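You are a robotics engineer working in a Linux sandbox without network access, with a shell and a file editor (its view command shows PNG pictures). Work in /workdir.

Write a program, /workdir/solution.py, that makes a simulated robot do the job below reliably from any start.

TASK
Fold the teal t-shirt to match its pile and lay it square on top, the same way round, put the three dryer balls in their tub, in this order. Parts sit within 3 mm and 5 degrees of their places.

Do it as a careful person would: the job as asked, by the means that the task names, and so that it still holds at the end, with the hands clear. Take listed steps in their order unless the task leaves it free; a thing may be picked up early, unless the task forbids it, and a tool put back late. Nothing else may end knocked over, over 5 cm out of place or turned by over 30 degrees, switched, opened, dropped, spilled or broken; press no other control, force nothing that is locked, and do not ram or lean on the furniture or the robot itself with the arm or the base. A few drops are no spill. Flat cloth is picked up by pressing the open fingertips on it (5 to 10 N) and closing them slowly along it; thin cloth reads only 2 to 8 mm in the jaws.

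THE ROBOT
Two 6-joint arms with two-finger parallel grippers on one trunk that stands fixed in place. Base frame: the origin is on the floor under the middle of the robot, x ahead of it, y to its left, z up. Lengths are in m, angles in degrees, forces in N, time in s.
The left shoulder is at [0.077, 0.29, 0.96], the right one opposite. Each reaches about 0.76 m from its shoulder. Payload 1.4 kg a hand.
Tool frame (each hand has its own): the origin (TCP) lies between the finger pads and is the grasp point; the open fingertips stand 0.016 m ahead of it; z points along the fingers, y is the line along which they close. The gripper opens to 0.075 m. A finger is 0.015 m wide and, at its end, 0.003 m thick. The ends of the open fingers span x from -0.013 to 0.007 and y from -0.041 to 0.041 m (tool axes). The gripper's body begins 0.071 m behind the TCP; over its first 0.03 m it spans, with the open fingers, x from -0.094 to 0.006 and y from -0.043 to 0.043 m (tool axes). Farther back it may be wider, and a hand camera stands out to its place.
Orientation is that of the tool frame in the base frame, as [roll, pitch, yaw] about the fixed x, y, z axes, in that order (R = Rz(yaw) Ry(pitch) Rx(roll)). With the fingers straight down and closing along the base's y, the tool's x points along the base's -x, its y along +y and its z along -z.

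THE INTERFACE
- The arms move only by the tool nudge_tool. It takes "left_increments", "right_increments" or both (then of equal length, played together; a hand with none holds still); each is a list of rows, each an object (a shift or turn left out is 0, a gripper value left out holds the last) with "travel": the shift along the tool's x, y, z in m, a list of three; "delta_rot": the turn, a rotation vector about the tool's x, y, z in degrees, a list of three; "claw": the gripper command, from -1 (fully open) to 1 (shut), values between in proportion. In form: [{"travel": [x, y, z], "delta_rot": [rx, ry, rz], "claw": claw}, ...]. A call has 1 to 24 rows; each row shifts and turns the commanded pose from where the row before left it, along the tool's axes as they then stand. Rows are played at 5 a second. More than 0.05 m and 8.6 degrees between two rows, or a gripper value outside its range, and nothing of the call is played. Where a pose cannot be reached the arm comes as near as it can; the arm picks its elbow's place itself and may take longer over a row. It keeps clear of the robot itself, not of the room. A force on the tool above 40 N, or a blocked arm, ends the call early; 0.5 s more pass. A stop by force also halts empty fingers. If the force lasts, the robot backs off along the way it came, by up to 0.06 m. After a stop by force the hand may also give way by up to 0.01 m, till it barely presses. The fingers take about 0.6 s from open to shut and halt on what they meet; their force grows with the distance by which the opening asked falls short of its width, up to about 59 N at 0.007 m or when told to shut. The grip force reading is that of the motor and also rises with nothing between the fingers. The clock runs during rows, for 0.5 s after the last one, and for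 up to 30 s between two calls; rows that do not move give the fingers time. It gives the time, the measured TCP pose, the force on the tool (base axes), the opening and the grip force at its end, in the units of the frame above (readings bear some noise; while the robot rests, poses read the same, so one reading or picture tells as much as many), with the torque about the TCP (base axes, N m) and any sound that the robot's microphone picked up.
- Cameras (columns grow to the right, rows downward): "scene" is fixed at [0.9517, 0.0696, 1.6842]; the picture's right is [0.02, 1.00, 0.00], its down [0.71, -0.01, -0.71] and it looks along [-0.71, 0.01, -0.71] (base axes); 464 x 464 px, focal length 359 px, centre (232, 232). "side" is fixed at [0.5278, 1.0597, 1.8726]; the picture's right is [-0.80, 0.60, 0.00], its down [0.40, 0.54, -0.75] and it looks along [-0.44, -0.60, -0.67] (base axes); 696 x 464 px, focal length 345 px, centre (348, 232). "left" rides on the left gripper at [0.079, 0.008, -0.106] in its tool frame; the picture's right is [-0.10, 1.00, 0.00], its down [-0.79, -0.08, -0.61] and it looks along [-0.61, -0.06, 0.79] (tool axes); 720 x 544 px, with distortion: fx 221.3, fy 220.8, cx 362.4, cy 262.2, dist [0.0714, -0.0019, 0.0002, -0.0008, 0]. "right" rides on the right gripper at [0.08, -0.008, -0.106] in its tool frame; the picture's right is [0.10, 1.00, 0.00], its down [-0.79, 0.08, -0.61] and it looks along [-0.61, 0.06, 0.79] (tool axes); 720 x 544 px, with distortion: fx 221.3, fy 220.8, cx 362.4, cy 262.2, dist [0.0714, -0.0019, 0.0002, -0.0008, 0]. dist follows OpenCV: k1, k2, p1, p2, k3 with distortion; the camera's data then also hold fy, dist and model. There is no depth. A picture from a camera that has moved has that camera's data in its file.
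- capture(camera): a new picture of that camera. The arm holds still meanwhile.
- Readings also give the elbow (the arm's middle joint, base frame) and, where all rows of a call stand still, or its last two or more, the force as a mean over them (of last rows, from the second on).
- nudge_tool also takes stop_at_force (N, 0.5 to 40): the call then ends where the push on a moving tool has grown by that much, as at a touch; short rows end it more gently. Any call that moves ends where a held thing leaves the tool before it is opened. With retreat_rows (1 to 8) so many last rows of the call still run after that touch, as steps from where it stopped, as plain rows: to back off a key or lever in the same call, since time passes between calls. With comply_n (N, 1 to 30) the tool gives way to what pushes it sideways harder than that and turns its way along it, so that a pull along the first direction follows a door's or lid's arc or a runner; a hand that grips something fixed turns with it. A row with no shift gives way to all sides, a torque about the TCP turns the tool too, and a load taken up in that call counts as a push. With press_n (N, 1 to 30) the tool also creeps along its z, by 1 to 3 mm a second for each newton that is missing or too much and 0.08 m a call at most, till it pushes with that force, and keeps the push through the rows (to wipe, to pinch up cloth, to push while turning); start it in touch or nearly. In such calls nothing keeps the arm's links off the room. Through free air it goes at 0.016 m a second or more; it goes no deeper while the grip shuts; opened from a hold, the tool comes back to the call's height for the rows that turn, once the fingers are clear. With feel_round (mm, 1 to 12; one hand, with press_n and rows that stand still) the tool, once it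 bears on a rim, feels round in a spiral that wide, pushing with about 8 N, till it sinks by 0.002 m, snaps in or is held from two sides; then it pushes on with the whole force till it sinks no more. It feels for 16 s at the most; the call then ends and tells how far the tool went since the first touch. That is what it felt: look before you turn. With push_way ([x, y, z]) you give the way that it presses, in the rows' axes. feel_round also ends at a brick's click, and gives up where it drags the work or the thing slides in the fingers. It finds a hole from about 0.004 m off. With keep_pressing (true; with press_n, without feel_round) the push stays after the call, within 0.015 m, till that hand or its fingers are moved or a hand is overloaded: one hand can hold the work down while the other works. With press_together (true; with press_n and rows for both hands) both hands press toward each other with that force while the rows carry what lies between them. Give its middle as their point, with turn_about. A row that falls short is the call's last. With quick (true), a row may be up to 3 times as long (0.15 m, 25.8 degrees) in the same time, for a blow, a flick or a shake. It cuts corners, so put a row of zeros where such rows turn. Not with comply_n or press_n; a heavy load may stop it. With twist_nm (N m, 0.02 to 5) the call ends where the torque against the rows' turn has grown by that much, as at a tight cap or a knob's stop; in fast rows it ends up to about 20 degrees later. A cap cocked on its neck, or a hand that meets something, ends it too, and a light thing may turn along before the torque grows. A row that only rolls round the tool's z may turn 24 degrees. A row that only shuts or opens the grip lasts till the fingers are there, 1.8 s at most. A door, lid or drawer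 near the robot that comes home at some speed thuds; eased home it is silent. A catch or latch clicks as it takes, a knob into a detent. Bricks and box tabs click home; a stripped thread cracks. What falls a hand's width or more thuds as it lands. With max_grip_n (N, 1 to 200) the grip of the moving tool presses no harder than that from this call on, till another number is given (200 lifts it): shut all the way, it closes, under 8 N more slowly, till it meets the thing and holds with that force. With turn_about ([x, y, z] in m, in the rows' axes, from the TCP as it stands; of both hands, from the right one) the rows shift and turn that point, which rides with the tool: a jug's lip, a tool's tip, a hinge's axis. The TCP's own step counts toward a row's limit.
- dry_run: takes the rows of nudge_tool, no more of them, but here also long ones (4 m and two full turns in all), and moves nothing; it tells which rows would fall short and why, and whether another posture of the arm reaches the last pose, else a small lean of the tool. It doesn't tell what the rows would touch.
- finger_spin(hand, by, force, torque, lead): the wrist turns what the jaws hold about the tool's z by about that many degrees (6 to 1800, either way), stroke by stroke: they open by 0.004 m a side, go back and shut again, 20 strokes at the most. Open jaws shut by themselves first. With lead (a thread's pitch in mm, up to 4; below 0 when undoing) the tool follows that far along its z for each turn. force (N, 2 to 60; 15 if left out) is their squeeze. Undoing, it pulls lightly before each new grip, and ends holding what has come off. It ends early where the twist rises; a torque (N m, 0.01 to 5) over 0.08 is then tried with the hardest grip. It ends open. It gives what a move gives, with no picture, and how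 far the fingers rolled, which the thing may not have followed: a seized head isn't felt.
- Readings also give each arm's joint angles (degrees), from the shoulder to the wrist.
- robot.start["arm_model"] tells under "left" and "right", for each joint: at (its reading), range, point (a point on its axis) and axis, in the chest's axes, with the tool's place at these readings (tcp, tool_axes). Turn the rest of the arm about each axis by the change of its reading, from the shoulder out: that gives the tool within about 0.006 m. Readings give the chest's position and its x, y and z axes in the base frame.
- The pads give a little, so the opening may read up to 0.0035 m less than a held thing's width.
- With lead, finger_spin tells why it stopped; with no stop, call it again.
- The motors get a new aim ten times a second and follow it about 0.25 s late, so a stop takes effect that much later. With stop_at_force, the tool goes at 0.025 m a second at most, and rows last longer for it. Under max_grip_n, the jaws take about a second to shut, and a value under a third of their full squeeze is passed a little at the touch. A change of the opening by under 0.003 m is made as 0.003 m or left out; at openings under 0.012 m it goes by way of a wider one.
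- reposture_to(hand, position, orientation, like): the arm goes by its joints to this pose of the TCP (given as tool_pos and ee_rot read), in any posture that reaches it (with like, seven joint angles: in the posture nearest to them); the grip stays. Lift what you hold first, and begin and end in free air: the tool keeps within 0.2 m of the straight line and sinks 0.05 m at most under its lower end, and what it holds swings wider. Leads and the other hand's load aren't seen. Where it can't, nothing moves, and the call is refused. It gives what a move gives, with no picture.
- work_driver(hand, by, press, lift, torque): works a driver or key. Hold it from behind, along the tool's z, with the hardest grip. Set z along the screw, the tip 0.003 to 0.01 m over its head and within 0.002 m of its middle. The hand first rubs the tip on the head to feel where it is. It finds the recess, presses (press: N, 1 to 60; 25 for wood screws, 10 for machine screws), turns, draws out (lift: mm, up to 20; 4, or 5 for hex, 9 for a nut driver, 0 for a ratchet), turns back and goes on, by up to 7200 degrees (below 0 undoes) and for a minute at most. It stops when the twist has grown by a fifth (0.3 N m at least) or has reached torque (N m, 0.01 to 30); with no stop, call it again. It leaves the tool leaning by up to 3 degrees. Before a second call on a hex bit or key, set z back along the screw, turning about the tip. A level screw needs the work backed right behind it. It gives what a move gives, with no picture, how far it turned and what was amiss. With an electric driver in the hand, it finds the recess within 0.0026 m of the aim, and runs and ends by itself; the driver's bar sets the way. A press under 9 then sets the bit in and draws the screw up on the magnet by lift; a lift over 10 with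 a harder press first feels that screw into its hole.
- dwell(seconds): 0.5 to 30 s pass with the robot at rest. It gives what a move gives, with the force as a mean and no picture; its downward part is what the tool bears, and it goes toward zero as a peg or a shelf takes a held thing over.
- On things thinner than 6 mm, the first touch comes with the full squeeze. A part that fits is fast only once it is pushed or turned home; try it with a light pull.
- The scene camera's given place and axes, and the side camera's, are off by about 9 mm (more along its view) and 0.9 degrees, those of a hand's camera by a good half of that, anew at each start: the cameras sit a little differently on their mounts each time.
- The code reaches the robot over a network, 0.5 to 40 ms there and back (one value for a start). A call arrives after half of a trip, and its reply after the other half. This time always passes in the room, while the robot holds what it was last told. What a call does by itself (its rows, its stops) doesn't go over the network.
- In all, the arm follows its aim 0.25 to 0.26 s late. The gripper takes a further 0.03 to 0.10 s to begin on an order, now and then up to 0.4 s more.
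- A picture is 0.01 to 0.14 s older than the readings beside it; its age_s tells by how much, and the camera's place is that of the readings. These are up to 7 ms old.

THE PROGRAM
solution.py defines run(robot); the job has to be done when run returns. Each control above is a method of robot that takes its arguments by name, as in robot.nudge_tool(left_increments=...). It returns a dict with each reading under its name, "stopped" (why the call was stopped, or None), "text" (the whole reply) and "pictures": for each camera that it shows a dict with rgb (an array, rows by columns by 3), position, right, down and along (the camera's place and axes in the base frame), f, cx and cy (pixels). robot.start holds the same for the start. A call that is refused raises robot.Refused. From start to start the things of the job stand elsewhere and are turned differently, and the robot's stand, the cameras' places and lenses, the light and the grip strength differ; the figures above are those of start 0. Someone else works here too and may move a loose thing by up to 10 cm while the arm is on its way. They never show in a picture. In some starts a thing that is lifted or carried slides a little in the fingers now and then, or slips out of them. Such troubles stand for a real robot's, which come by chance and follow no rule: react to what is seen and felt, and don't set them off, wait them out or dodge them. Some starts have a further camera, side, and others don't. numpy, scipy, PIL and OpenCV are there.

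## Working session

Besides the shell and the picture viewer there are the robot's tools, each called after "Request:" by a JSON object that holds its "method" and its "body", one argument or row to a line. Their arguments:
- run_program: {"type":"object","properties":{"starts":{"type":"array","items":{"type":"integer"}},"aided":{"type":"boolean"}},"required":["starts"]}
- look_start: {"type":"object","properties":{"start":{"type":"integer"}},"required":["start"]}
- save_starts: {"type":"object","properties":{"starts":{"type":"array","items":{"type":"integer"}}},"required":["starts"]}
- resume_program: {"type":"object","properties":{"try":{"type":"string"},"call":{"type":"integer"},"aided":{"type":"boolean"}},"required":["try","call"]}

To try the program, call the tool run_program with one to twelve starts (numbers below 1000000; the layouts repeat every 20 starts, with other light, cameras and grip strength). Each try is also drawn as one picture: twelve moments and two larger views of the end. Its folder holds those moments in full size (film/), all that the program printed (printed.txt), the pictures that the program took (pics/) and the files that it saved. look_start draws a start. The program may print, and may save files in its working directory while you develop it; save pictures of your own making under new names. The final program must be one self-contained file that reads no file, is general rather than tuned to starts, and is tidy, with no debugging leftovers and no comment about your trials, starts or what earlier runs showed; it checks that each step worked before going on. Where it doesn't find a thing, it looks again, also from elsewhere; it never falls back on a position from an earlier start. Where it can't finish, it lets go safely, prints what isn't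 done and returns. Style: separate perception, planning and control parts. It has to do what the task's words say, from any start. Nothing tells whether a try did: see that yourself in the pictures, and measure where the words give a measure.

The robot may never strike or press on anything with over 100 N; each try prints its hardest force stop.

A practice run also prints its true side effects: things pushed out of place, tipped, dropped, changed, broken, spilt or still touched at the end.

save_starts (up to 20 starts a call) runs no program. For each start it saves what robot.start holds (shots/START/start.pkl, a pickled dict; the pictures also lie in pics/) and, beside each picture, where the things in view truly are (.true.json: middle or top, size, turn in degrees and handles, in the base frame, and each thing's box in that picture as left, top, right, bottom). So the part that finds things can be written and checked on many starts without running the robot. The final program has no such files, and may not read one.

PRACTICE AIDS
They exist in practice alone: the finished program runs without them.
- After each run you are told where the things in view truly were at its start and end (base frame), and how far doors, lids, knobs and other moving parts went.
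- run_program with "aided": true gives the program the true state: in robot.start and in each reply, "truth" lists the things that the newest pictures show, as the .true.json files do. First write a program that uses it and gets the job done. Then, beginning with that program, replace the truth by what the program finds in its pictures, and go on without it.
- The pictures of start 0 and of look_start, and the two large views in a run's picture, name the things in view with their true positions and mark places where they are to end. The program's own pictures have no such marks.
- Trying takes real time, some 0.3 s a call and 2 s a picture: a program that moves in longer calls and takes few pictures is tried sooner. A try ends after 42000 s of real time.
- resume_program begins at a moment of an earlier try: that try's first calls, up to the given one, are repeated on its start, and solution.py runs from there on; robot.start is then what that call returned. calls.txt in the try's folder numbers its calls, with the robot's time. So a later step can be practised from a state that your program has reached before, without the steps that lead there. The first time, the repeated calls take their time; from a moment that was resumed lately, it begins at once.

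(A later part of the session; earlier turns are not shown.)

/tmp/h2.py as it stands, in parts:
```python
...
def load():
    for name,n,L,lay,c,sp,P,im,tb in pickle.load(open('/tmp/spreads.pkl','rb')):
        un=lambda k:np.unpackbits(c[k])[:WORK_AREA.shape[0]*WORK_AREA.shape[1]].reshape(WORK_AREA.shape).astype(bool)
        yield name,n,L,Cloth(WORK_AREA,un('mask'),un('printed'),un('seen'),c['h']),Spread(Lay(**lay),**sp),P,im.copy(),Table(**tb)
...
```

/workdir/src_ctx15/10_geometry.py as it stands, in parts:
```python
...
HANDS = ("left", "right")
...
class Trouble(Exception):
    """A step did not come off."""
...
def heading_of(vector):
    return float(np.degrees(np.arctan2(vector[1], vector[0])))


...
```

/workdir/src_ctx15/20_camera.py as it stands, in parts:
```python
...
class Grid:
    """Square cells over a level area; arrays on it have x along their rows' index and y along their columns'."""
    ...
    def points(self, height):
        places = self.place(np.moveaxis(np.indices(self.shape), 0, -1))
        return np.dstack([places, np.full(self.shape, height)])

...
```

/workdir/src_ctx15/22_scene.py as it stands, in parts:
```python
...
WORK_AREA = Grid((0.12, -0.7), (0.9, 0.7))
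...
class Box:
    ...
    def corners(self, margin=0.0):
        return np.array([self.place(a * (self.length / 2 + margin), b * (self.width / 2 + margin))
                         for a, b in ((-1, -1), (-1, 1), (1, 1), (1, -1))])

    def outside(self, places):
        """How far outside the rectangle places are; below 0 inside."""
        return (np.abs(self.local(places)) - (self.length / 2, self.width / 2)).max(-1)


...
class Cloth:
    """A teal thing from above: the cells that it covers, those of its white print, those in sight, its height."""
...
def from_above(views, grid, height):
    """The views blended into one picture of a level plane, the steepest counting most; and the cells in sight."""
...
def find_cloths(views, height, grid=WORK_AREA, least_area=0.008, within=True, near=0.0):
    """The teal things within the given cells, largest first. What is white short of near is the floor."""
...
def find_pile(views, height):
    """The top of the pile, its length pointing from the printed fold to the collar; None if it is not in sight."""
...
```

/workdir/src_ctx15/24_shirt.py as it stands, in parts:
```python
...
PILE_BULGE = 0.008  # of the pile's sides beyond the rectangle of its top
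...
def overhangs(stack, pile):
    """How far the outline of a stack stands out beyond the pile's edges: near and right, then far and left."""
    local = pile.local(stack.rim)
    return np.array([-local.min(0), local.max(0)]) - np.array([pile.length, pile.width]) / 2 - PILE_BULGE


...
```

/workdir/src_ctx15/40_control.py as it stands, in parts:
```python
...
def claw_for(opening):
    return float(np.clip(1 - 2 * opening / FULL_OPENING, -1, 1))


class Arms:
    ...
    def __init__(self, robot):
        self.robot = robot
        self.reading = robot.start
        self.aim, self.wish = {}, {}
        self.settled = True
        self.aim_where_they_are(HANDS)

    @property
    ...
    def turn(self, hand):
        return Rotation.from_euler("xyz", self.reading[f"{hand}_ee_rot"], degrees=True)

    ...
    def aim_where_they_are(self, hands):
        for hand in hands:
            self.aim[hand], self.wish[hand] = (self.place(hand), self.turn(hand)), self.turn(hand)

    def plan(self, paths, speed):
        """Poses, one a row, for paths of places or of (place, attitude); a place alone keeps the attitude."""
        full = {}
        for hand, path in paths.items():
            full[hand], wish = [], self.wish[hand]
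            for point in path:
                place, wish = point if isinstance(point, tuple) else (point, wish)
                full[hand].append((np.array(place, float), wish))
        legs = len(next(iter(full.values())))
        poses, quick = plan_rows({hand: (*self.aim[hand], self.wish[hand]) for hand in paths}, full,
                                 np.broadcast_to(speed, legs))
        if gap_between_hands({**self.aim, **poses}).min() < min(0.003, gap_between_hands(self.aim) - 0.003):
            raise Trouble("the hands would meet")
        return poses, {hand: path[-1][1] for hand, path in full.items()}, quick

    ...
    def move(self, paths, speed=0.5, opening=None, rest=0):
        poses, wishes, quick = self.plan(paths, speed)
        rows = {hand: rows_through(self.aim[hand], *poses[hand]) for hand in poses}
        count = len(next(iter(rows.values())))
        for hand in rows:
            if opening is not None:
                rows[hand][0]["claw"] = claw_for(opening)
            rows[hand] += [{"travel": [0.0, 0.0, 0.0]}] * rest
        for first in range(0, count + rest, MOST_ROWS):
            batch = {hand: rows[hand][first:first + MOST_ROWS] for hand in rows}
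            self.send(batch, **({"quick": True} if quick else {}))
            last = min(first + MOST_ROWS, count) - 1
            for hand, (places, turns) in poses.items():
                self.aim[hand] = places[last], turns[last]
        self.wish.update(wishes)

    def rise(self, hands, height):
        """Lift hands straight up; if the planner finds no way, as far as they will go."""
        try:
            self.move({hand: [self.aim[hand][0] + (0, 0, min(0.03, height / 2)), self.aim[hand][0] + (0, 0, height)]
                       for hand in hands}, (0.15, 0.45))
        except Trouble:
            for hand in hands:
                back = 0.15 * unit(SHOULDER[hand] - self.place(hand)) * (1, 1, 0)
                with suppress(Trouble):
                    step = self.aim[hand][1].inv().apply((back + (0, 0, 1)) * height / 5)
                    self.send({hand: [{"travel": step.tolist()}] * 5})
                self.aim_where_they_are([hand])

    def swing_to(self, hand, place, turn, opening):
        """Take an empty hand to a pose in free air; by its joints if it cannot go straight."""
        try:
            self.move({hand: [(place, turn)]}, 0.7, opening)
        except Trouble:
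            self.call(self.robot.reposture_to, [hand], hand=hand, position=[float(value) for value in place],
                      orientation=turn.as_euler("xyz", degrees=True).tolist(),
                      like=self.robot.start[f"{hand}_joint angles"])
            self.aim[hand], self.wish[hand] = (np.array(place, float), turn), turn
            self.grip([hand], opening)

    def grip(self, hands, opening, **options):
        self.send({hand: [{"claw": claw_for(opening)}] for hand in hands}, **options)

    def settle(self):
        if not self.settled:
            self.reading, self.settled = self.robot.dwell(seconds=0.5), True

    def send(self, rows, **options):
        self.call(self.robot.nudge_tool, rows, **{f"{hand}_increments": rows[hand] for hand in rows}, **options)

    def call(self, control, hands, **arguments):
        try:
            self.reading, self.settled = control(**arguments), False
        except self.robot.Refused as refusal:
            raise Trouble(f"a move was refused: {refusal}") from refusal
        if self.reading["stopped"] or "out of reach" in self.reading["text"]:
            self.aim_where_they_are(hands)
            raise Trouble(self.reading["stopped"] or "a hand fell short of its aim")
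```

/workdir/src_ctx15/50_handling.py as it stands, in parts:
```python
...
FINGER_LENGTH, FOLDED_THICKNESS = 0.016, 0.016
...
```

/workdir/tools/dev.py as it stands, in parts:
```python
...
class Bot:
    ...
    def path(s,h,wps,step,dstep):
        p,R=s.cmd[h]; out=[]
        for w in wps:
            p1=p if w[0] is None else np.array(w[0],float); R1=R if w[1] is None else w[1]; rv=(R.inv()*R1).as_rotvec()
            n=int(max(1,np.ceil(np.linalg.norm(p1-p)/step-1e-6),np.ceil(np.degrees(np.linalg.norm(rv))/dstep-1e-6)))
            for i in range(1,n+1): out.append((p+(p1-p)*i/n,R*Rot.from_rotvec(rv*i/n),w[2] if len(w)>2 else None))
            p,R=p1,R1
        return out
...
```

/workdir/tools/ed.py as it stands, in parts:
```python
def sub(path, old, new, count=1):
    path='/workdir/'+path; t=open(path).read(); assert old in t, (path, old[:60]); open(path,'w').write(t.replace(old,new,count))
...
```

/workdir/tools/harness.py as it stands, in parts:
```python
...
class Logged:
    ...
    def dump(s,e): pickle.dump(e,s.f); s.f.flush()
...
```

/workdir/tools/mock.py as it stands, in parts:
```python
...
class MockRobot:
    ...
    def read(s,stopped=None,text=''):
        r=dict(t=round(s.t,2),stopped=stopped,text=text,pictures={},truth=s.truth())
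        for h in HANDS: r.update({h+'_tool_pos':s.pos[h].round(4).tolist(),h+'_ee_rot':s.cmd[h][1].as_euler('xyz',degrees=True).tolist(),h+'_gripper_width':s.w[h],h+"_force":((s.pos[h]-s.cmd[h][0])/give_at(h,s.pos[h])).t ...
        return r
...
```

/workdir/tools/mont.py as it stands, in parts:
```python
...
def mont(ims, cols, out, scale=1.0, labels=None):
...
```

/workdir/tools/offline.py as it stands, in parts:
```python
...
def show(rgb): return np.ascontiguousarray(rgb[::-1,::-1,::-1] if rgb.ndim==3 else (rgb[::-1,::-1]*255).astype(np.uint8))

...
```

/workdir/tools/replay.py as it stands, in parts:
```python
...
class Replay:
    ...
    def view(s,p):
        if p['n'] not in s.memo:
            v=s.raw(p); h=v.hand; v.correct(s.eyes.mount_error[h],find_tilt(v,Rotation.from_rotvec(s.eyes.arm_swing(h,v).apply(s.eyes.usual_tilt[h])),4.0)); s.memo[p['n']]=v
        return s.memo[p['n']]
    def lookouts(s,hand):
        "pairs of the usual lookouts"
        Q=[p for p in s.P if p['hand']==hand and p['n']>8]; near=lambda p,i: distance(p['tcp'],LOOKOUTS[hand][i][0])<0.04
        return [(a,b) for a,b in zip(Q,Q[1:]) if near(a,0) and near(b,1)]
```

```bash
cd /workdir; cp -r src src_ctx16; cat tools/ed.py; cat > /tmp/e.py <<'E'
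exec(open('tools/ed.py').read())
sub(C,"""        self.settled = True
        self.aim_where_they_are(HANDS)
""","""        self.settled, self.adrift = True, set()  # adrift: hands whose told pose is in doubt since a call broke off
        self.aim_where_they_are(HANDS)
""")
sub(C,"""            self.send(batch, **({"quick": True} if quick else {}))
            last""","""            if self.send(batch, **({"quick": True} if quick else {})):
                self.lose_track(rows)
                raise Trouble("a hand fell short of its aim")
            last""")
sub(C,"""    def plan(self, paths, speed):""","""    def lose_track(self, hands):
        self.aim_where_they_are(hands)
        self.adrift |= set(hands)

    def plan(self, paths, speed):""")
sub(C,"""                self.aim_where_they_are([hand])

    def swing_to(self, hand, place, turn, opening):
        \"\"\"Take an empty hand to a pose in free air; by its joints if it cannot go straight.\"\"\"
""","""                self.lose_track([hand])

    def swing_to(self, hand, place, turn, opening):
        \"\"\"Take an empty hand to a pose in free air, where a hand that is adrift shows the pose it is truly told.\"\"\"
""")
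sub(C,"""            self.aim[hand], self.wish[hand] = (np.array(place, float), turn), turn
            self.grip([hand], opening)

    def grip(self, hands, opening, **options):
        self.send({hand: [{"claw": claw_for(opening)}] for hand in hands}, **options)
""","""            self.lose_track([hand])
            self.grip([hand], opening)
        if hand in self.adrift:
            self.settle()
            self.aim_where_they_are([hand])
            self.adrift.remove(hand)
            self.move({hand: [(place, turn)]}, 0.2)

    def grip(self, hands, opening, **options):
        \"\"\"Open or shut the fingers. If a wrist yields meanwhile, the robot holds it as it is then turned.\"\"\"
        for hand in self.send({hand: [{"claw": claw_for(opening)}] for hand in hands}, **options):
            self.aim[hand] = self.aim[hand][0], self.turn(hand)
""")
sub(C,"""        self.call(self.robot.nudge_tool, rows, **{""","""        return self.call(self.robot.nudge_tool, rows, **{""")
sub(C,"""    def call(self, control, hands, **arguments):
""","""    def call(self, control, hands, **arguments):
        \"\"\"Use one of the robot's controls on these hands; gives those that fell short.\"\"\"
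""")
sub(C,"""        if self.reading["stopped"] or "out of reach" in self.reading["text"]:
            self.aim_where_they_are(hands)
            raise Trouble(self.reading["stopped"] or "a hand fell short of its aim")
""","""        if self.reading["stopped"]:
            self.lose_track(hands)
            raise Trouble(self.reading["stopped"])
        return [hand for hand in hands if f"{hand} hand out of reach" in self.reading["text"]]
""")
E
python /tmp/e.py; sed -n 95,150p src/40_control.py
cat > tools/stacks24.py <<'E'
exec(open('/workdir/tools/replay.py').read())
ims=[];labs=[]
for d in sys.argv[2:]:
    R=Replay(d); L=R.lookouts('right'); got=[float(l.split()[-5]) for l in open(d+'/printed.txt') if 'stands out' in l]; k=0
    for (t0,s0),(t1,s1) in zip(R.steps,R.steps[1:]):
        if s0=='stack' and s1=='check stack':
            A=[q for q in L if q[0]['t']>t0][0]; B=[q for q in L if q[0]['t']>t1][0]; VA=[R.view(p) for p in A]; VB=[R.view(p) for p in B]
            h=R.seen_height+0.037; pile=find_pile(VA,h)
            st=[c for c in find_cloths(VB,h+FOLDED_THICKNESS) if pile.outside(c.places).min()<-0.05][0]; o=overhangs(st,pile)
            print(d[-3:],round(t0),'table',round(R.seen_height,3),'pile',pile.middle,round(heading_of(pile.way)),round(pile.length,3),round(pile.width,3),'near,right,far,left',(o.ravel()*1000).round(),'printed',got[k]); k+=1
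            g=Grid(pile.middle-0.17,pile.middle+0.17,0.001)
            for V,hh,c in ((VA,h,None),(VB,h+FOLDED_THICKNESS,st)):
                im=from_above(V,g,hh)[0].copy()
                cv2.polylines(im,[np.round((pile.corners(PILE_BULGE)-g.low)/g.step)[:,::-1].astype(np.int32)],True,(255,0,0),1)
                ims.append(show(im)); labs.append(f'{d[-3:]} {t0:.0f}')
pickle.dump((ims,labs),open('/tmp/st.pkl','wb'))
mont(ims[1::2],5,sys.argv[1],1.0,labs[1::2])
E
OMP_NUM_THREADS=1 python tools/stacks24.py /tmp/m.png runs/024_start1{36,37,38,39,40,41,42,43,45,46}
```

```text
def sub(path, old, new, count=1):
    path='/workdir/'+path; t=open(path).read(); assert old in t, (path, old[:60]); open(path,'w').write(t.replace(old,new,count))
def cut(path, start, end, new):
    path='/workdir/'+path; t=open(path).read(); i=t.index(start); j=t.index(end,i) if end else len(t); open(path,'w').write(t[:i]+new+t[j:])
G,K,S,T,M,P,C,H,J=['src/'+n+'.py' for n in '10_geometry 20_camera 22_scene 24_shirt 30_motion 32_plans 40_control 50_handling 60_job'.split()]
            if self.send(batch, **({"quick": True} if quick else {})):
                self.lose_track(rows)
                raise Trouble("a hand fell short of its aim")
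            last = min(first + MOST_ROWS, count) - 1
            for hand, (places, turns) in poses.items():
                self.aim[hand] = places[last], turns[last]
        self.wish.update(wishes)

    def rise(self, hands, height):
        """Lift hands straight up; if the planner finds no way, as far as they will go."""
        try:
            self.move({hand: [self.aim[hand][0] + (0, 0, min(0.03, height / 2)), self.aim[hand][0] + (0, 0, height)]
                       for hand in hands}, (0.15, 0.45))
        except Trouble:
            for hand in hands:
                back = 0.15 * unit(SHOULDER[hand] - self.place(hand)) * (1, 1, 0)
                with suppress(Trouble):
                    step = self.aim[hand][1].inv().apply((back + (0, 0, 1)) * height / 5)
                    self.send({hand: [{"travel": step.tolist()}] * 5})
                self.lose_track([hand])

    def swing_to(self, hand, place, turn, opening):
        """Take an empty hand to a pose in free air, where a hand that is adrift shows the pose it is truly told."""
        try:
            self.move({hand: [(place, turn)]}, 0.7, opening)
        except Trouble:
            self.call(self.robot.reposture_to, [hand], hand=hand, position=[float(value) for value in place],
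                      orientation=turn.as_euler("xyz", degrees=True).tolist(),
                      like=self.robot.start[f"{hand}_joint angles"])
            self.lose_track([hand])
            self.grip([hand], opening)
        if hand in self.adrift:
            self.settle()
            self.aim_where_they_are([hand])
            self.adrift.remove(hand)
            self.move({hand: [(place, turn)]}, 0.2)

    def grip(self, hands, opening, **options):
        """Open or shut the fingers. If a wrist yields meanwhile, the robot holds it as it is then turned."""
        for hand in self.send({hand: [{"claw": claw_for(opening)}] for hand in hands}, **options):
            self.aim[hand] = self.aim[hand][0], self.turn(hand)

    def settle(self):
        if not self.settled:
            self.reading, self.settled = self.robot.dwell(seconds=0.5), True

    def send(self, rows, **options):
        return self.call(self.robot.nudge_tool, rows, **{f"{hand}_increments": rows[hand] for hand in rows}, **options)

    def call(self, control, hands, **arguments):
        """Use one of the robot's controls on these hands; gives those that fell short."""
        try:
            self.reading, self.settled = control(**arguments), False
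        except self.robot.Refused as refusal:
            raise Trouble(f"a move was refused: {refusal}") from refusal
        if self.reading["stopped"]:
136 241 table 0.744 pile [ 0.419 -0.383] -4 0.226 0.199 near,right,far,left [ 9.  8. 28.  2.] printed 0.023
136 725 table 0.744 pile [ 0.418 -0.382] -2 0.225 0.199 near,right,far,left [ 10.  12. -10.  22.] printed 0.024
137 236 table 0.752 pile [ 0.398 -0.386] 8 0.225 0.193 near,right,far,left [ 2. 14. 13. -3.] printed 0.016
138 223 table 0.748 pile [ 0.389 -0.362] 0 0.221 0.19 near,right,far,left [ 1. 28. 10. -1.] printed 0.03
139 471 table 0.756 pile [ 0.388 -0.364] 4 0.226 0.192 near,right,far,left [ 2.  2. 23.  4.] printed 0.023
139 807 table 0.756 pile [ 0.388 -0.363] 0 0.223 0.193 near,right,far,left [ 1.  4. 10.  5.] printed 0.012
140 223 table 0.756 pile [ 0.409 -0.377] 5 0.225 0.2 near,right,far,left [ 3. 12. 17. 11.] printed 0.019
140 583 table 0.756 pile [ 0.409 -0.378] 9 0.229 0.198 near,right,far,left [ 2. 21. 11. 10.] printed 0.021
141 227 table 0.756 pile [ 0.38  -0.366] 0 0.219 0.19 near,right,far,left [ 3. -3. 13.  7.] printed 0.017
142 265 table 0.748 pile [ 0.405 -0.378] -6 0.226 0.2 near,right,far,left [-0. 20.  2. 24.] printed 0.026
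143 217 table 0.752 pile [ 0.382 -0.372] 3 0.224 0.196 near,right,far,left [ 1.  1. 21.  7.] printed 0.021
143 587 table 0.752 pile [ 0.382 -0.371] 3 0.224 0.197 near,right,far,left [-1. 10. 16.  3.] printed 0.017
145 374 table 0.748 pile [ 0.402 -0.386] 8 0.221 0.195 near,right,far,left [ 2.  7. 13.  7.] printed 0.015
146 217 table 0.752 pile [ 0.402 -0.37 ] -1 0.225 0.196 near,right,far,left [ 2. 14. 12. -4.] printed 0.016
```

View /tmp/m.png

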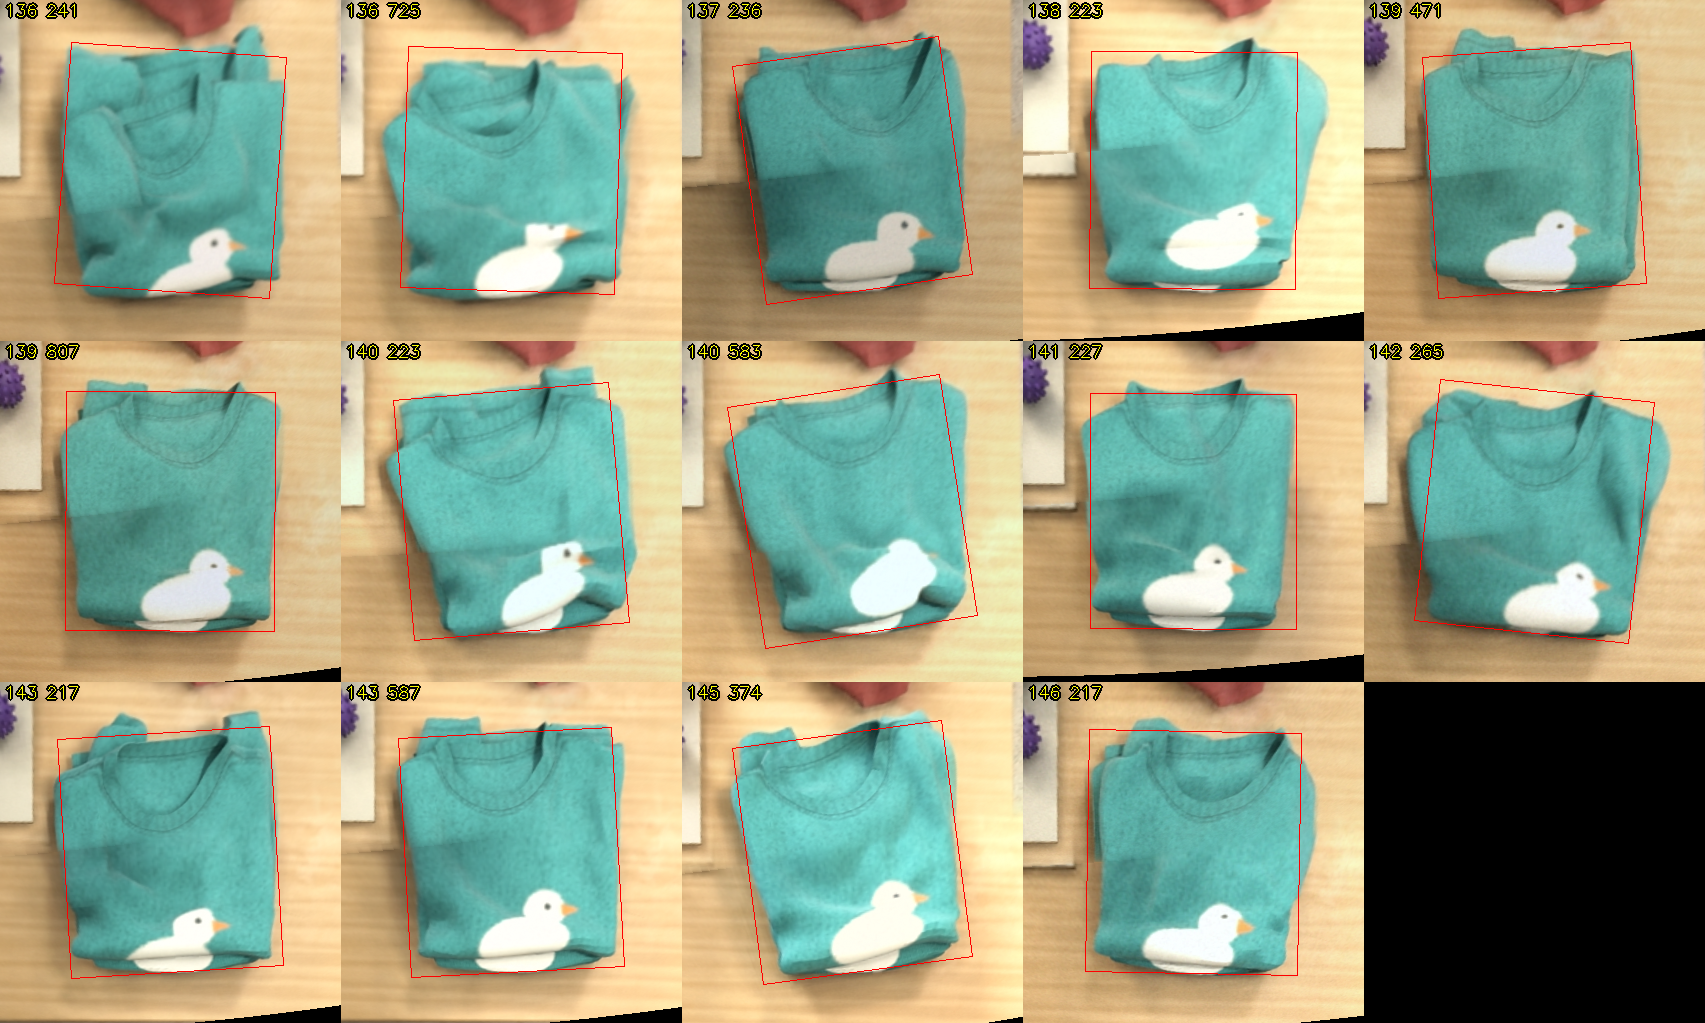

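```bash
cd /workdir; cat > tools/seq24.py <<'E'
exec(open('/workdir/tools/replay.py').read())
def tops(d):
    f='/tmp/tops_'+os.path.basename(d)+'.pkl'
    if os.path.exists(f): return pickle.load(open(f,'rb'))
    R=Replay(d); out=[]; g=Grid((0.16,-0.12),(0.78,0.62),0.002)
    for a,b in R.lookouts('left'):
        V=[R.view(a),R.view(b)]; step=[s for t,s in R.steps if t<=a['t']][-1]; h=R.seen_height-0.004+(0.008 if step=='stack' else 0)
        C=find_cloths(V,h,within=(WORK_AREA.points(0)[...,1]>-0.22)&(WORK_AREA.points(0)[...,0]>0.175),near=0.22)
        out.append(dict(t=a['t'],step=step,im=from_above(V,g,h)[0],cloth=vars(C[0]) | dict(grid=None) if C else None))
    pickle.dump(out,open(f,'wb')); return out
def cloth_of(o): return Cloth(**(o['cloth']|dict(grid=WORK_AREA)))
E
cat > /tmp/a.py <<'E'
exec(open('tools/seq24.py').read())
for s in sys.argv[1:]: tops('runs/024_start'+s)
E
export OMP_NUM_THREADS=1; (python /tmp/a.py 136 137 138 139 140 141 & python /tmp/a.py 142 143 144 145 146 147; wait)
cat > /tmp/a.py <<'E'
exec(open('tools/seq24.py').read())
T=tops('runs/024_start144')
mont([show(o['im']) for o in T],6,'/tmp/m.png',0.85,[f"{o['t']:.0f} {o['step']}" for o in T])
E
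python /tmp/a.py
```

```text
(no output)
```

View /tmp/m.png

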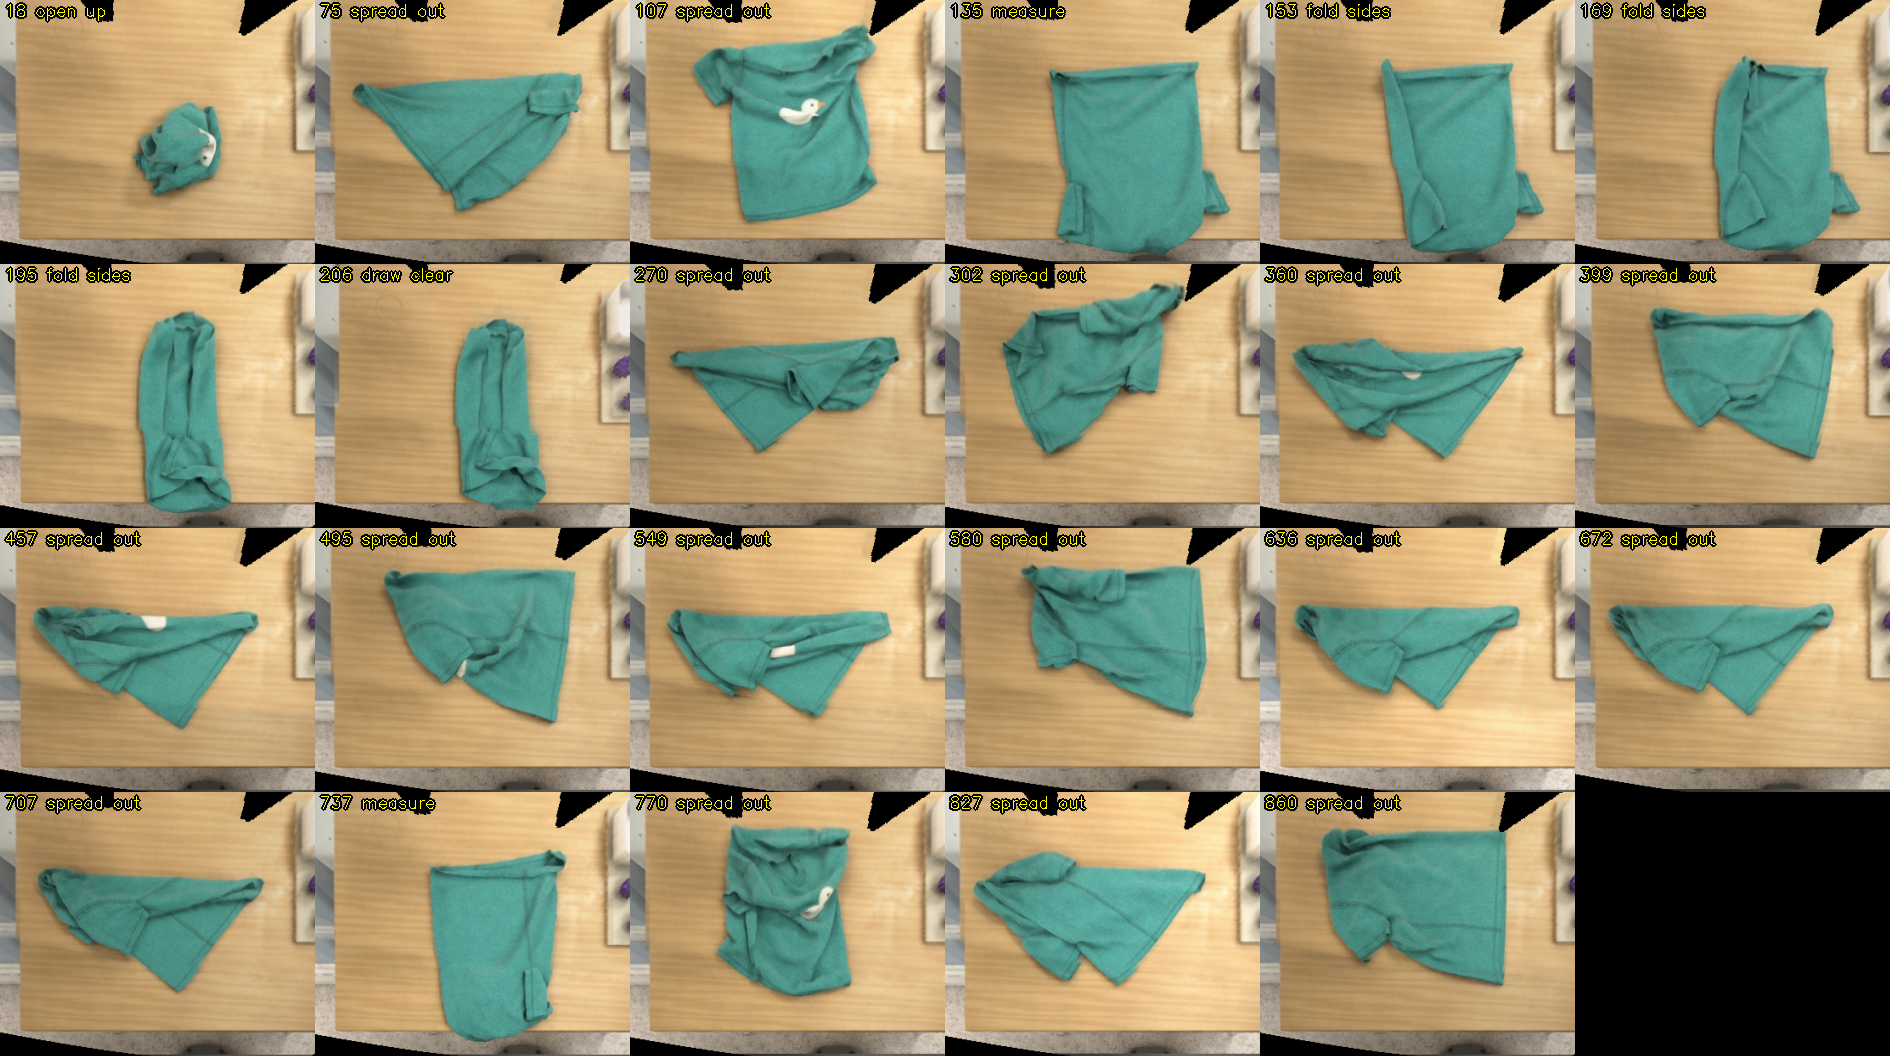

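```bash
cd /workdir; cat > /tmp/a.py <<'E'
exec(open('tools/seq24.py').read())
ims=[];labs=[]
for s in sys.argv[2:]:
    T=tops('runs/024_start'+s); ims+=[show(o['im']) for o in T]; labs+=[f"{s} {o['t']:.0f} {o['step']}" for o in T]
mont(ims,8,sys.argv[1],0.66,labs)
E
python /tmp/a.py /tmp/m.png 136 139; python /tmp/a.py /tmp/m2.png 140 143 145; for n in 136 139 140 143 145; do echo == $n; tr '\n' '|' < runs/024_start$n/printed.txt | sed 's/  */ /g'; echo; done
```

```text
== 136
 12 s open up| 70 s spread out| 105 s spread out| 138 s measure| 144 s fold sides| 203 s draw clear| 214 s fold across| 241 s stack| 286 s check stack|the shirt stands out up to 0.023 m beyond the pile| 292 s fetch|starting over: the shirt had to be fetched back| 317 s open up| 375 s spread out| 409 s spread out|starting over: the shirt would come to lie front up| 414 s open up| 451 s spread out|starting over: the shirt does not come open| 456 s open up| 492 s spread out| 523 s spread out|starting over: the shirt would come to lie front up| 529 s open up| 565 s spread out| 599 s spread out| 629 s measure| 634 s fold sides| 692 s draw clear| 704 s fold across| 725 s stack| 762 s check stack|the shirt stands out up to 0.024 m beyond the pile|Not done: the shirt does not lie neatly on its pile|
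== 139
 14 s open up| 70 s spread out| 100 s spread out|starting over: the shirt does not come open| 109 s open up| 168 s spread out|starting over: the shirt does not come open| 173 s open up|trouble: the shirt has slipped out of a hand| 189 s open up| 252 s spread out| 281 s spread out|starting over: the shirt would come to lie front up| 287 s open up| 322 s spread out| 351 s spread out| 382 s measure| 388 s fold sides| 438 s draw clear| 451 s fold across| 471 s stack| 514 s check stack|the shirt stands out up to 0.023 m beyond the pile| 520 s fetch|starting over: the shirt had to be fetched back| 550 s open up|trouble: the left hand gets no cloth between its fingers| 579 s open up| 633 s spread out| 662 s spread out| 697 s measure| 704 s fold sides| 761 s draw clear| 774 s fold across| 807 s stack| 848 s check stack|the shirt stands out up to 0.012 m beyond the pile|Done: the shirt lies on its pile and the balls are in their tub.|
== 140
 14 s open up| 72 s spread out| 101 s spread out| 132 s measure| 138 s fold sides| 184 s draw clear| 195 s fold across| 223 s stack| 265 s check stack|the shirt stands out up to 0.019 m beyond the pile| 271 s fetch|starting over: the shirt had to be fetched back| 295 s open up| 354 s spread out| 384 s spread out|starting over: the shirt would come to lie front up| 389 s open up| 425 s spread out| 458 s spread out| 488 s measure| 494 s fold sides| 537 s draw clear| 549 s fold across| 583 s stack| 620 s check stack|the shirt stands out up to 0.021 m beyond the pile|trouble with a ball: the ball is not between the fingers|trouble with a ball: the ball is not between the fingers|Not done: the shirt does not lie neatly on its pile|
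== 143
 14 s open up| 70 s spread out| 101 s spread out| 133 s measure| 140 s fold sides| 183 s draw clear| 195 s fold across| 217 s stack| 253 s check stack|the shirt stands out up to 0.021 m beyond the pile| 259 s fetch|starting over: the shirt had to be fetched back| 284 s open up| 341 s spread out| 370 s spread out|starting over: the shirt would come to lie front up| 376 s open up| 411 s spread out| 444 s spread out| 479 s measure| 485 s fold sides| 543 s draw clear| 554 s fold across| 587 s stack| 632 s check stack|the shirt stands out up to 0.017 m beyond the pile|Done: the shirt lies on its pile and the balls are in their tub.|
== 145
 13 s open up| 69 s spread out| 105 s spread out|starting over: the shirt does not come open| 111 s open up| 163 s spread out| 191 s spread out|starting over: the shirt would come to lie front up| 198 s open up| 230 s spread out| 260 s spread out| 291 s measure| 297 s fold sides| 340 s draw clear| 352 s fold across| 374 s stack| 413 s check stack|the shirt stands out up to 0.015 m beyond the pile|Done: the shirt lies on its pile and the balls are in their tub.|
```

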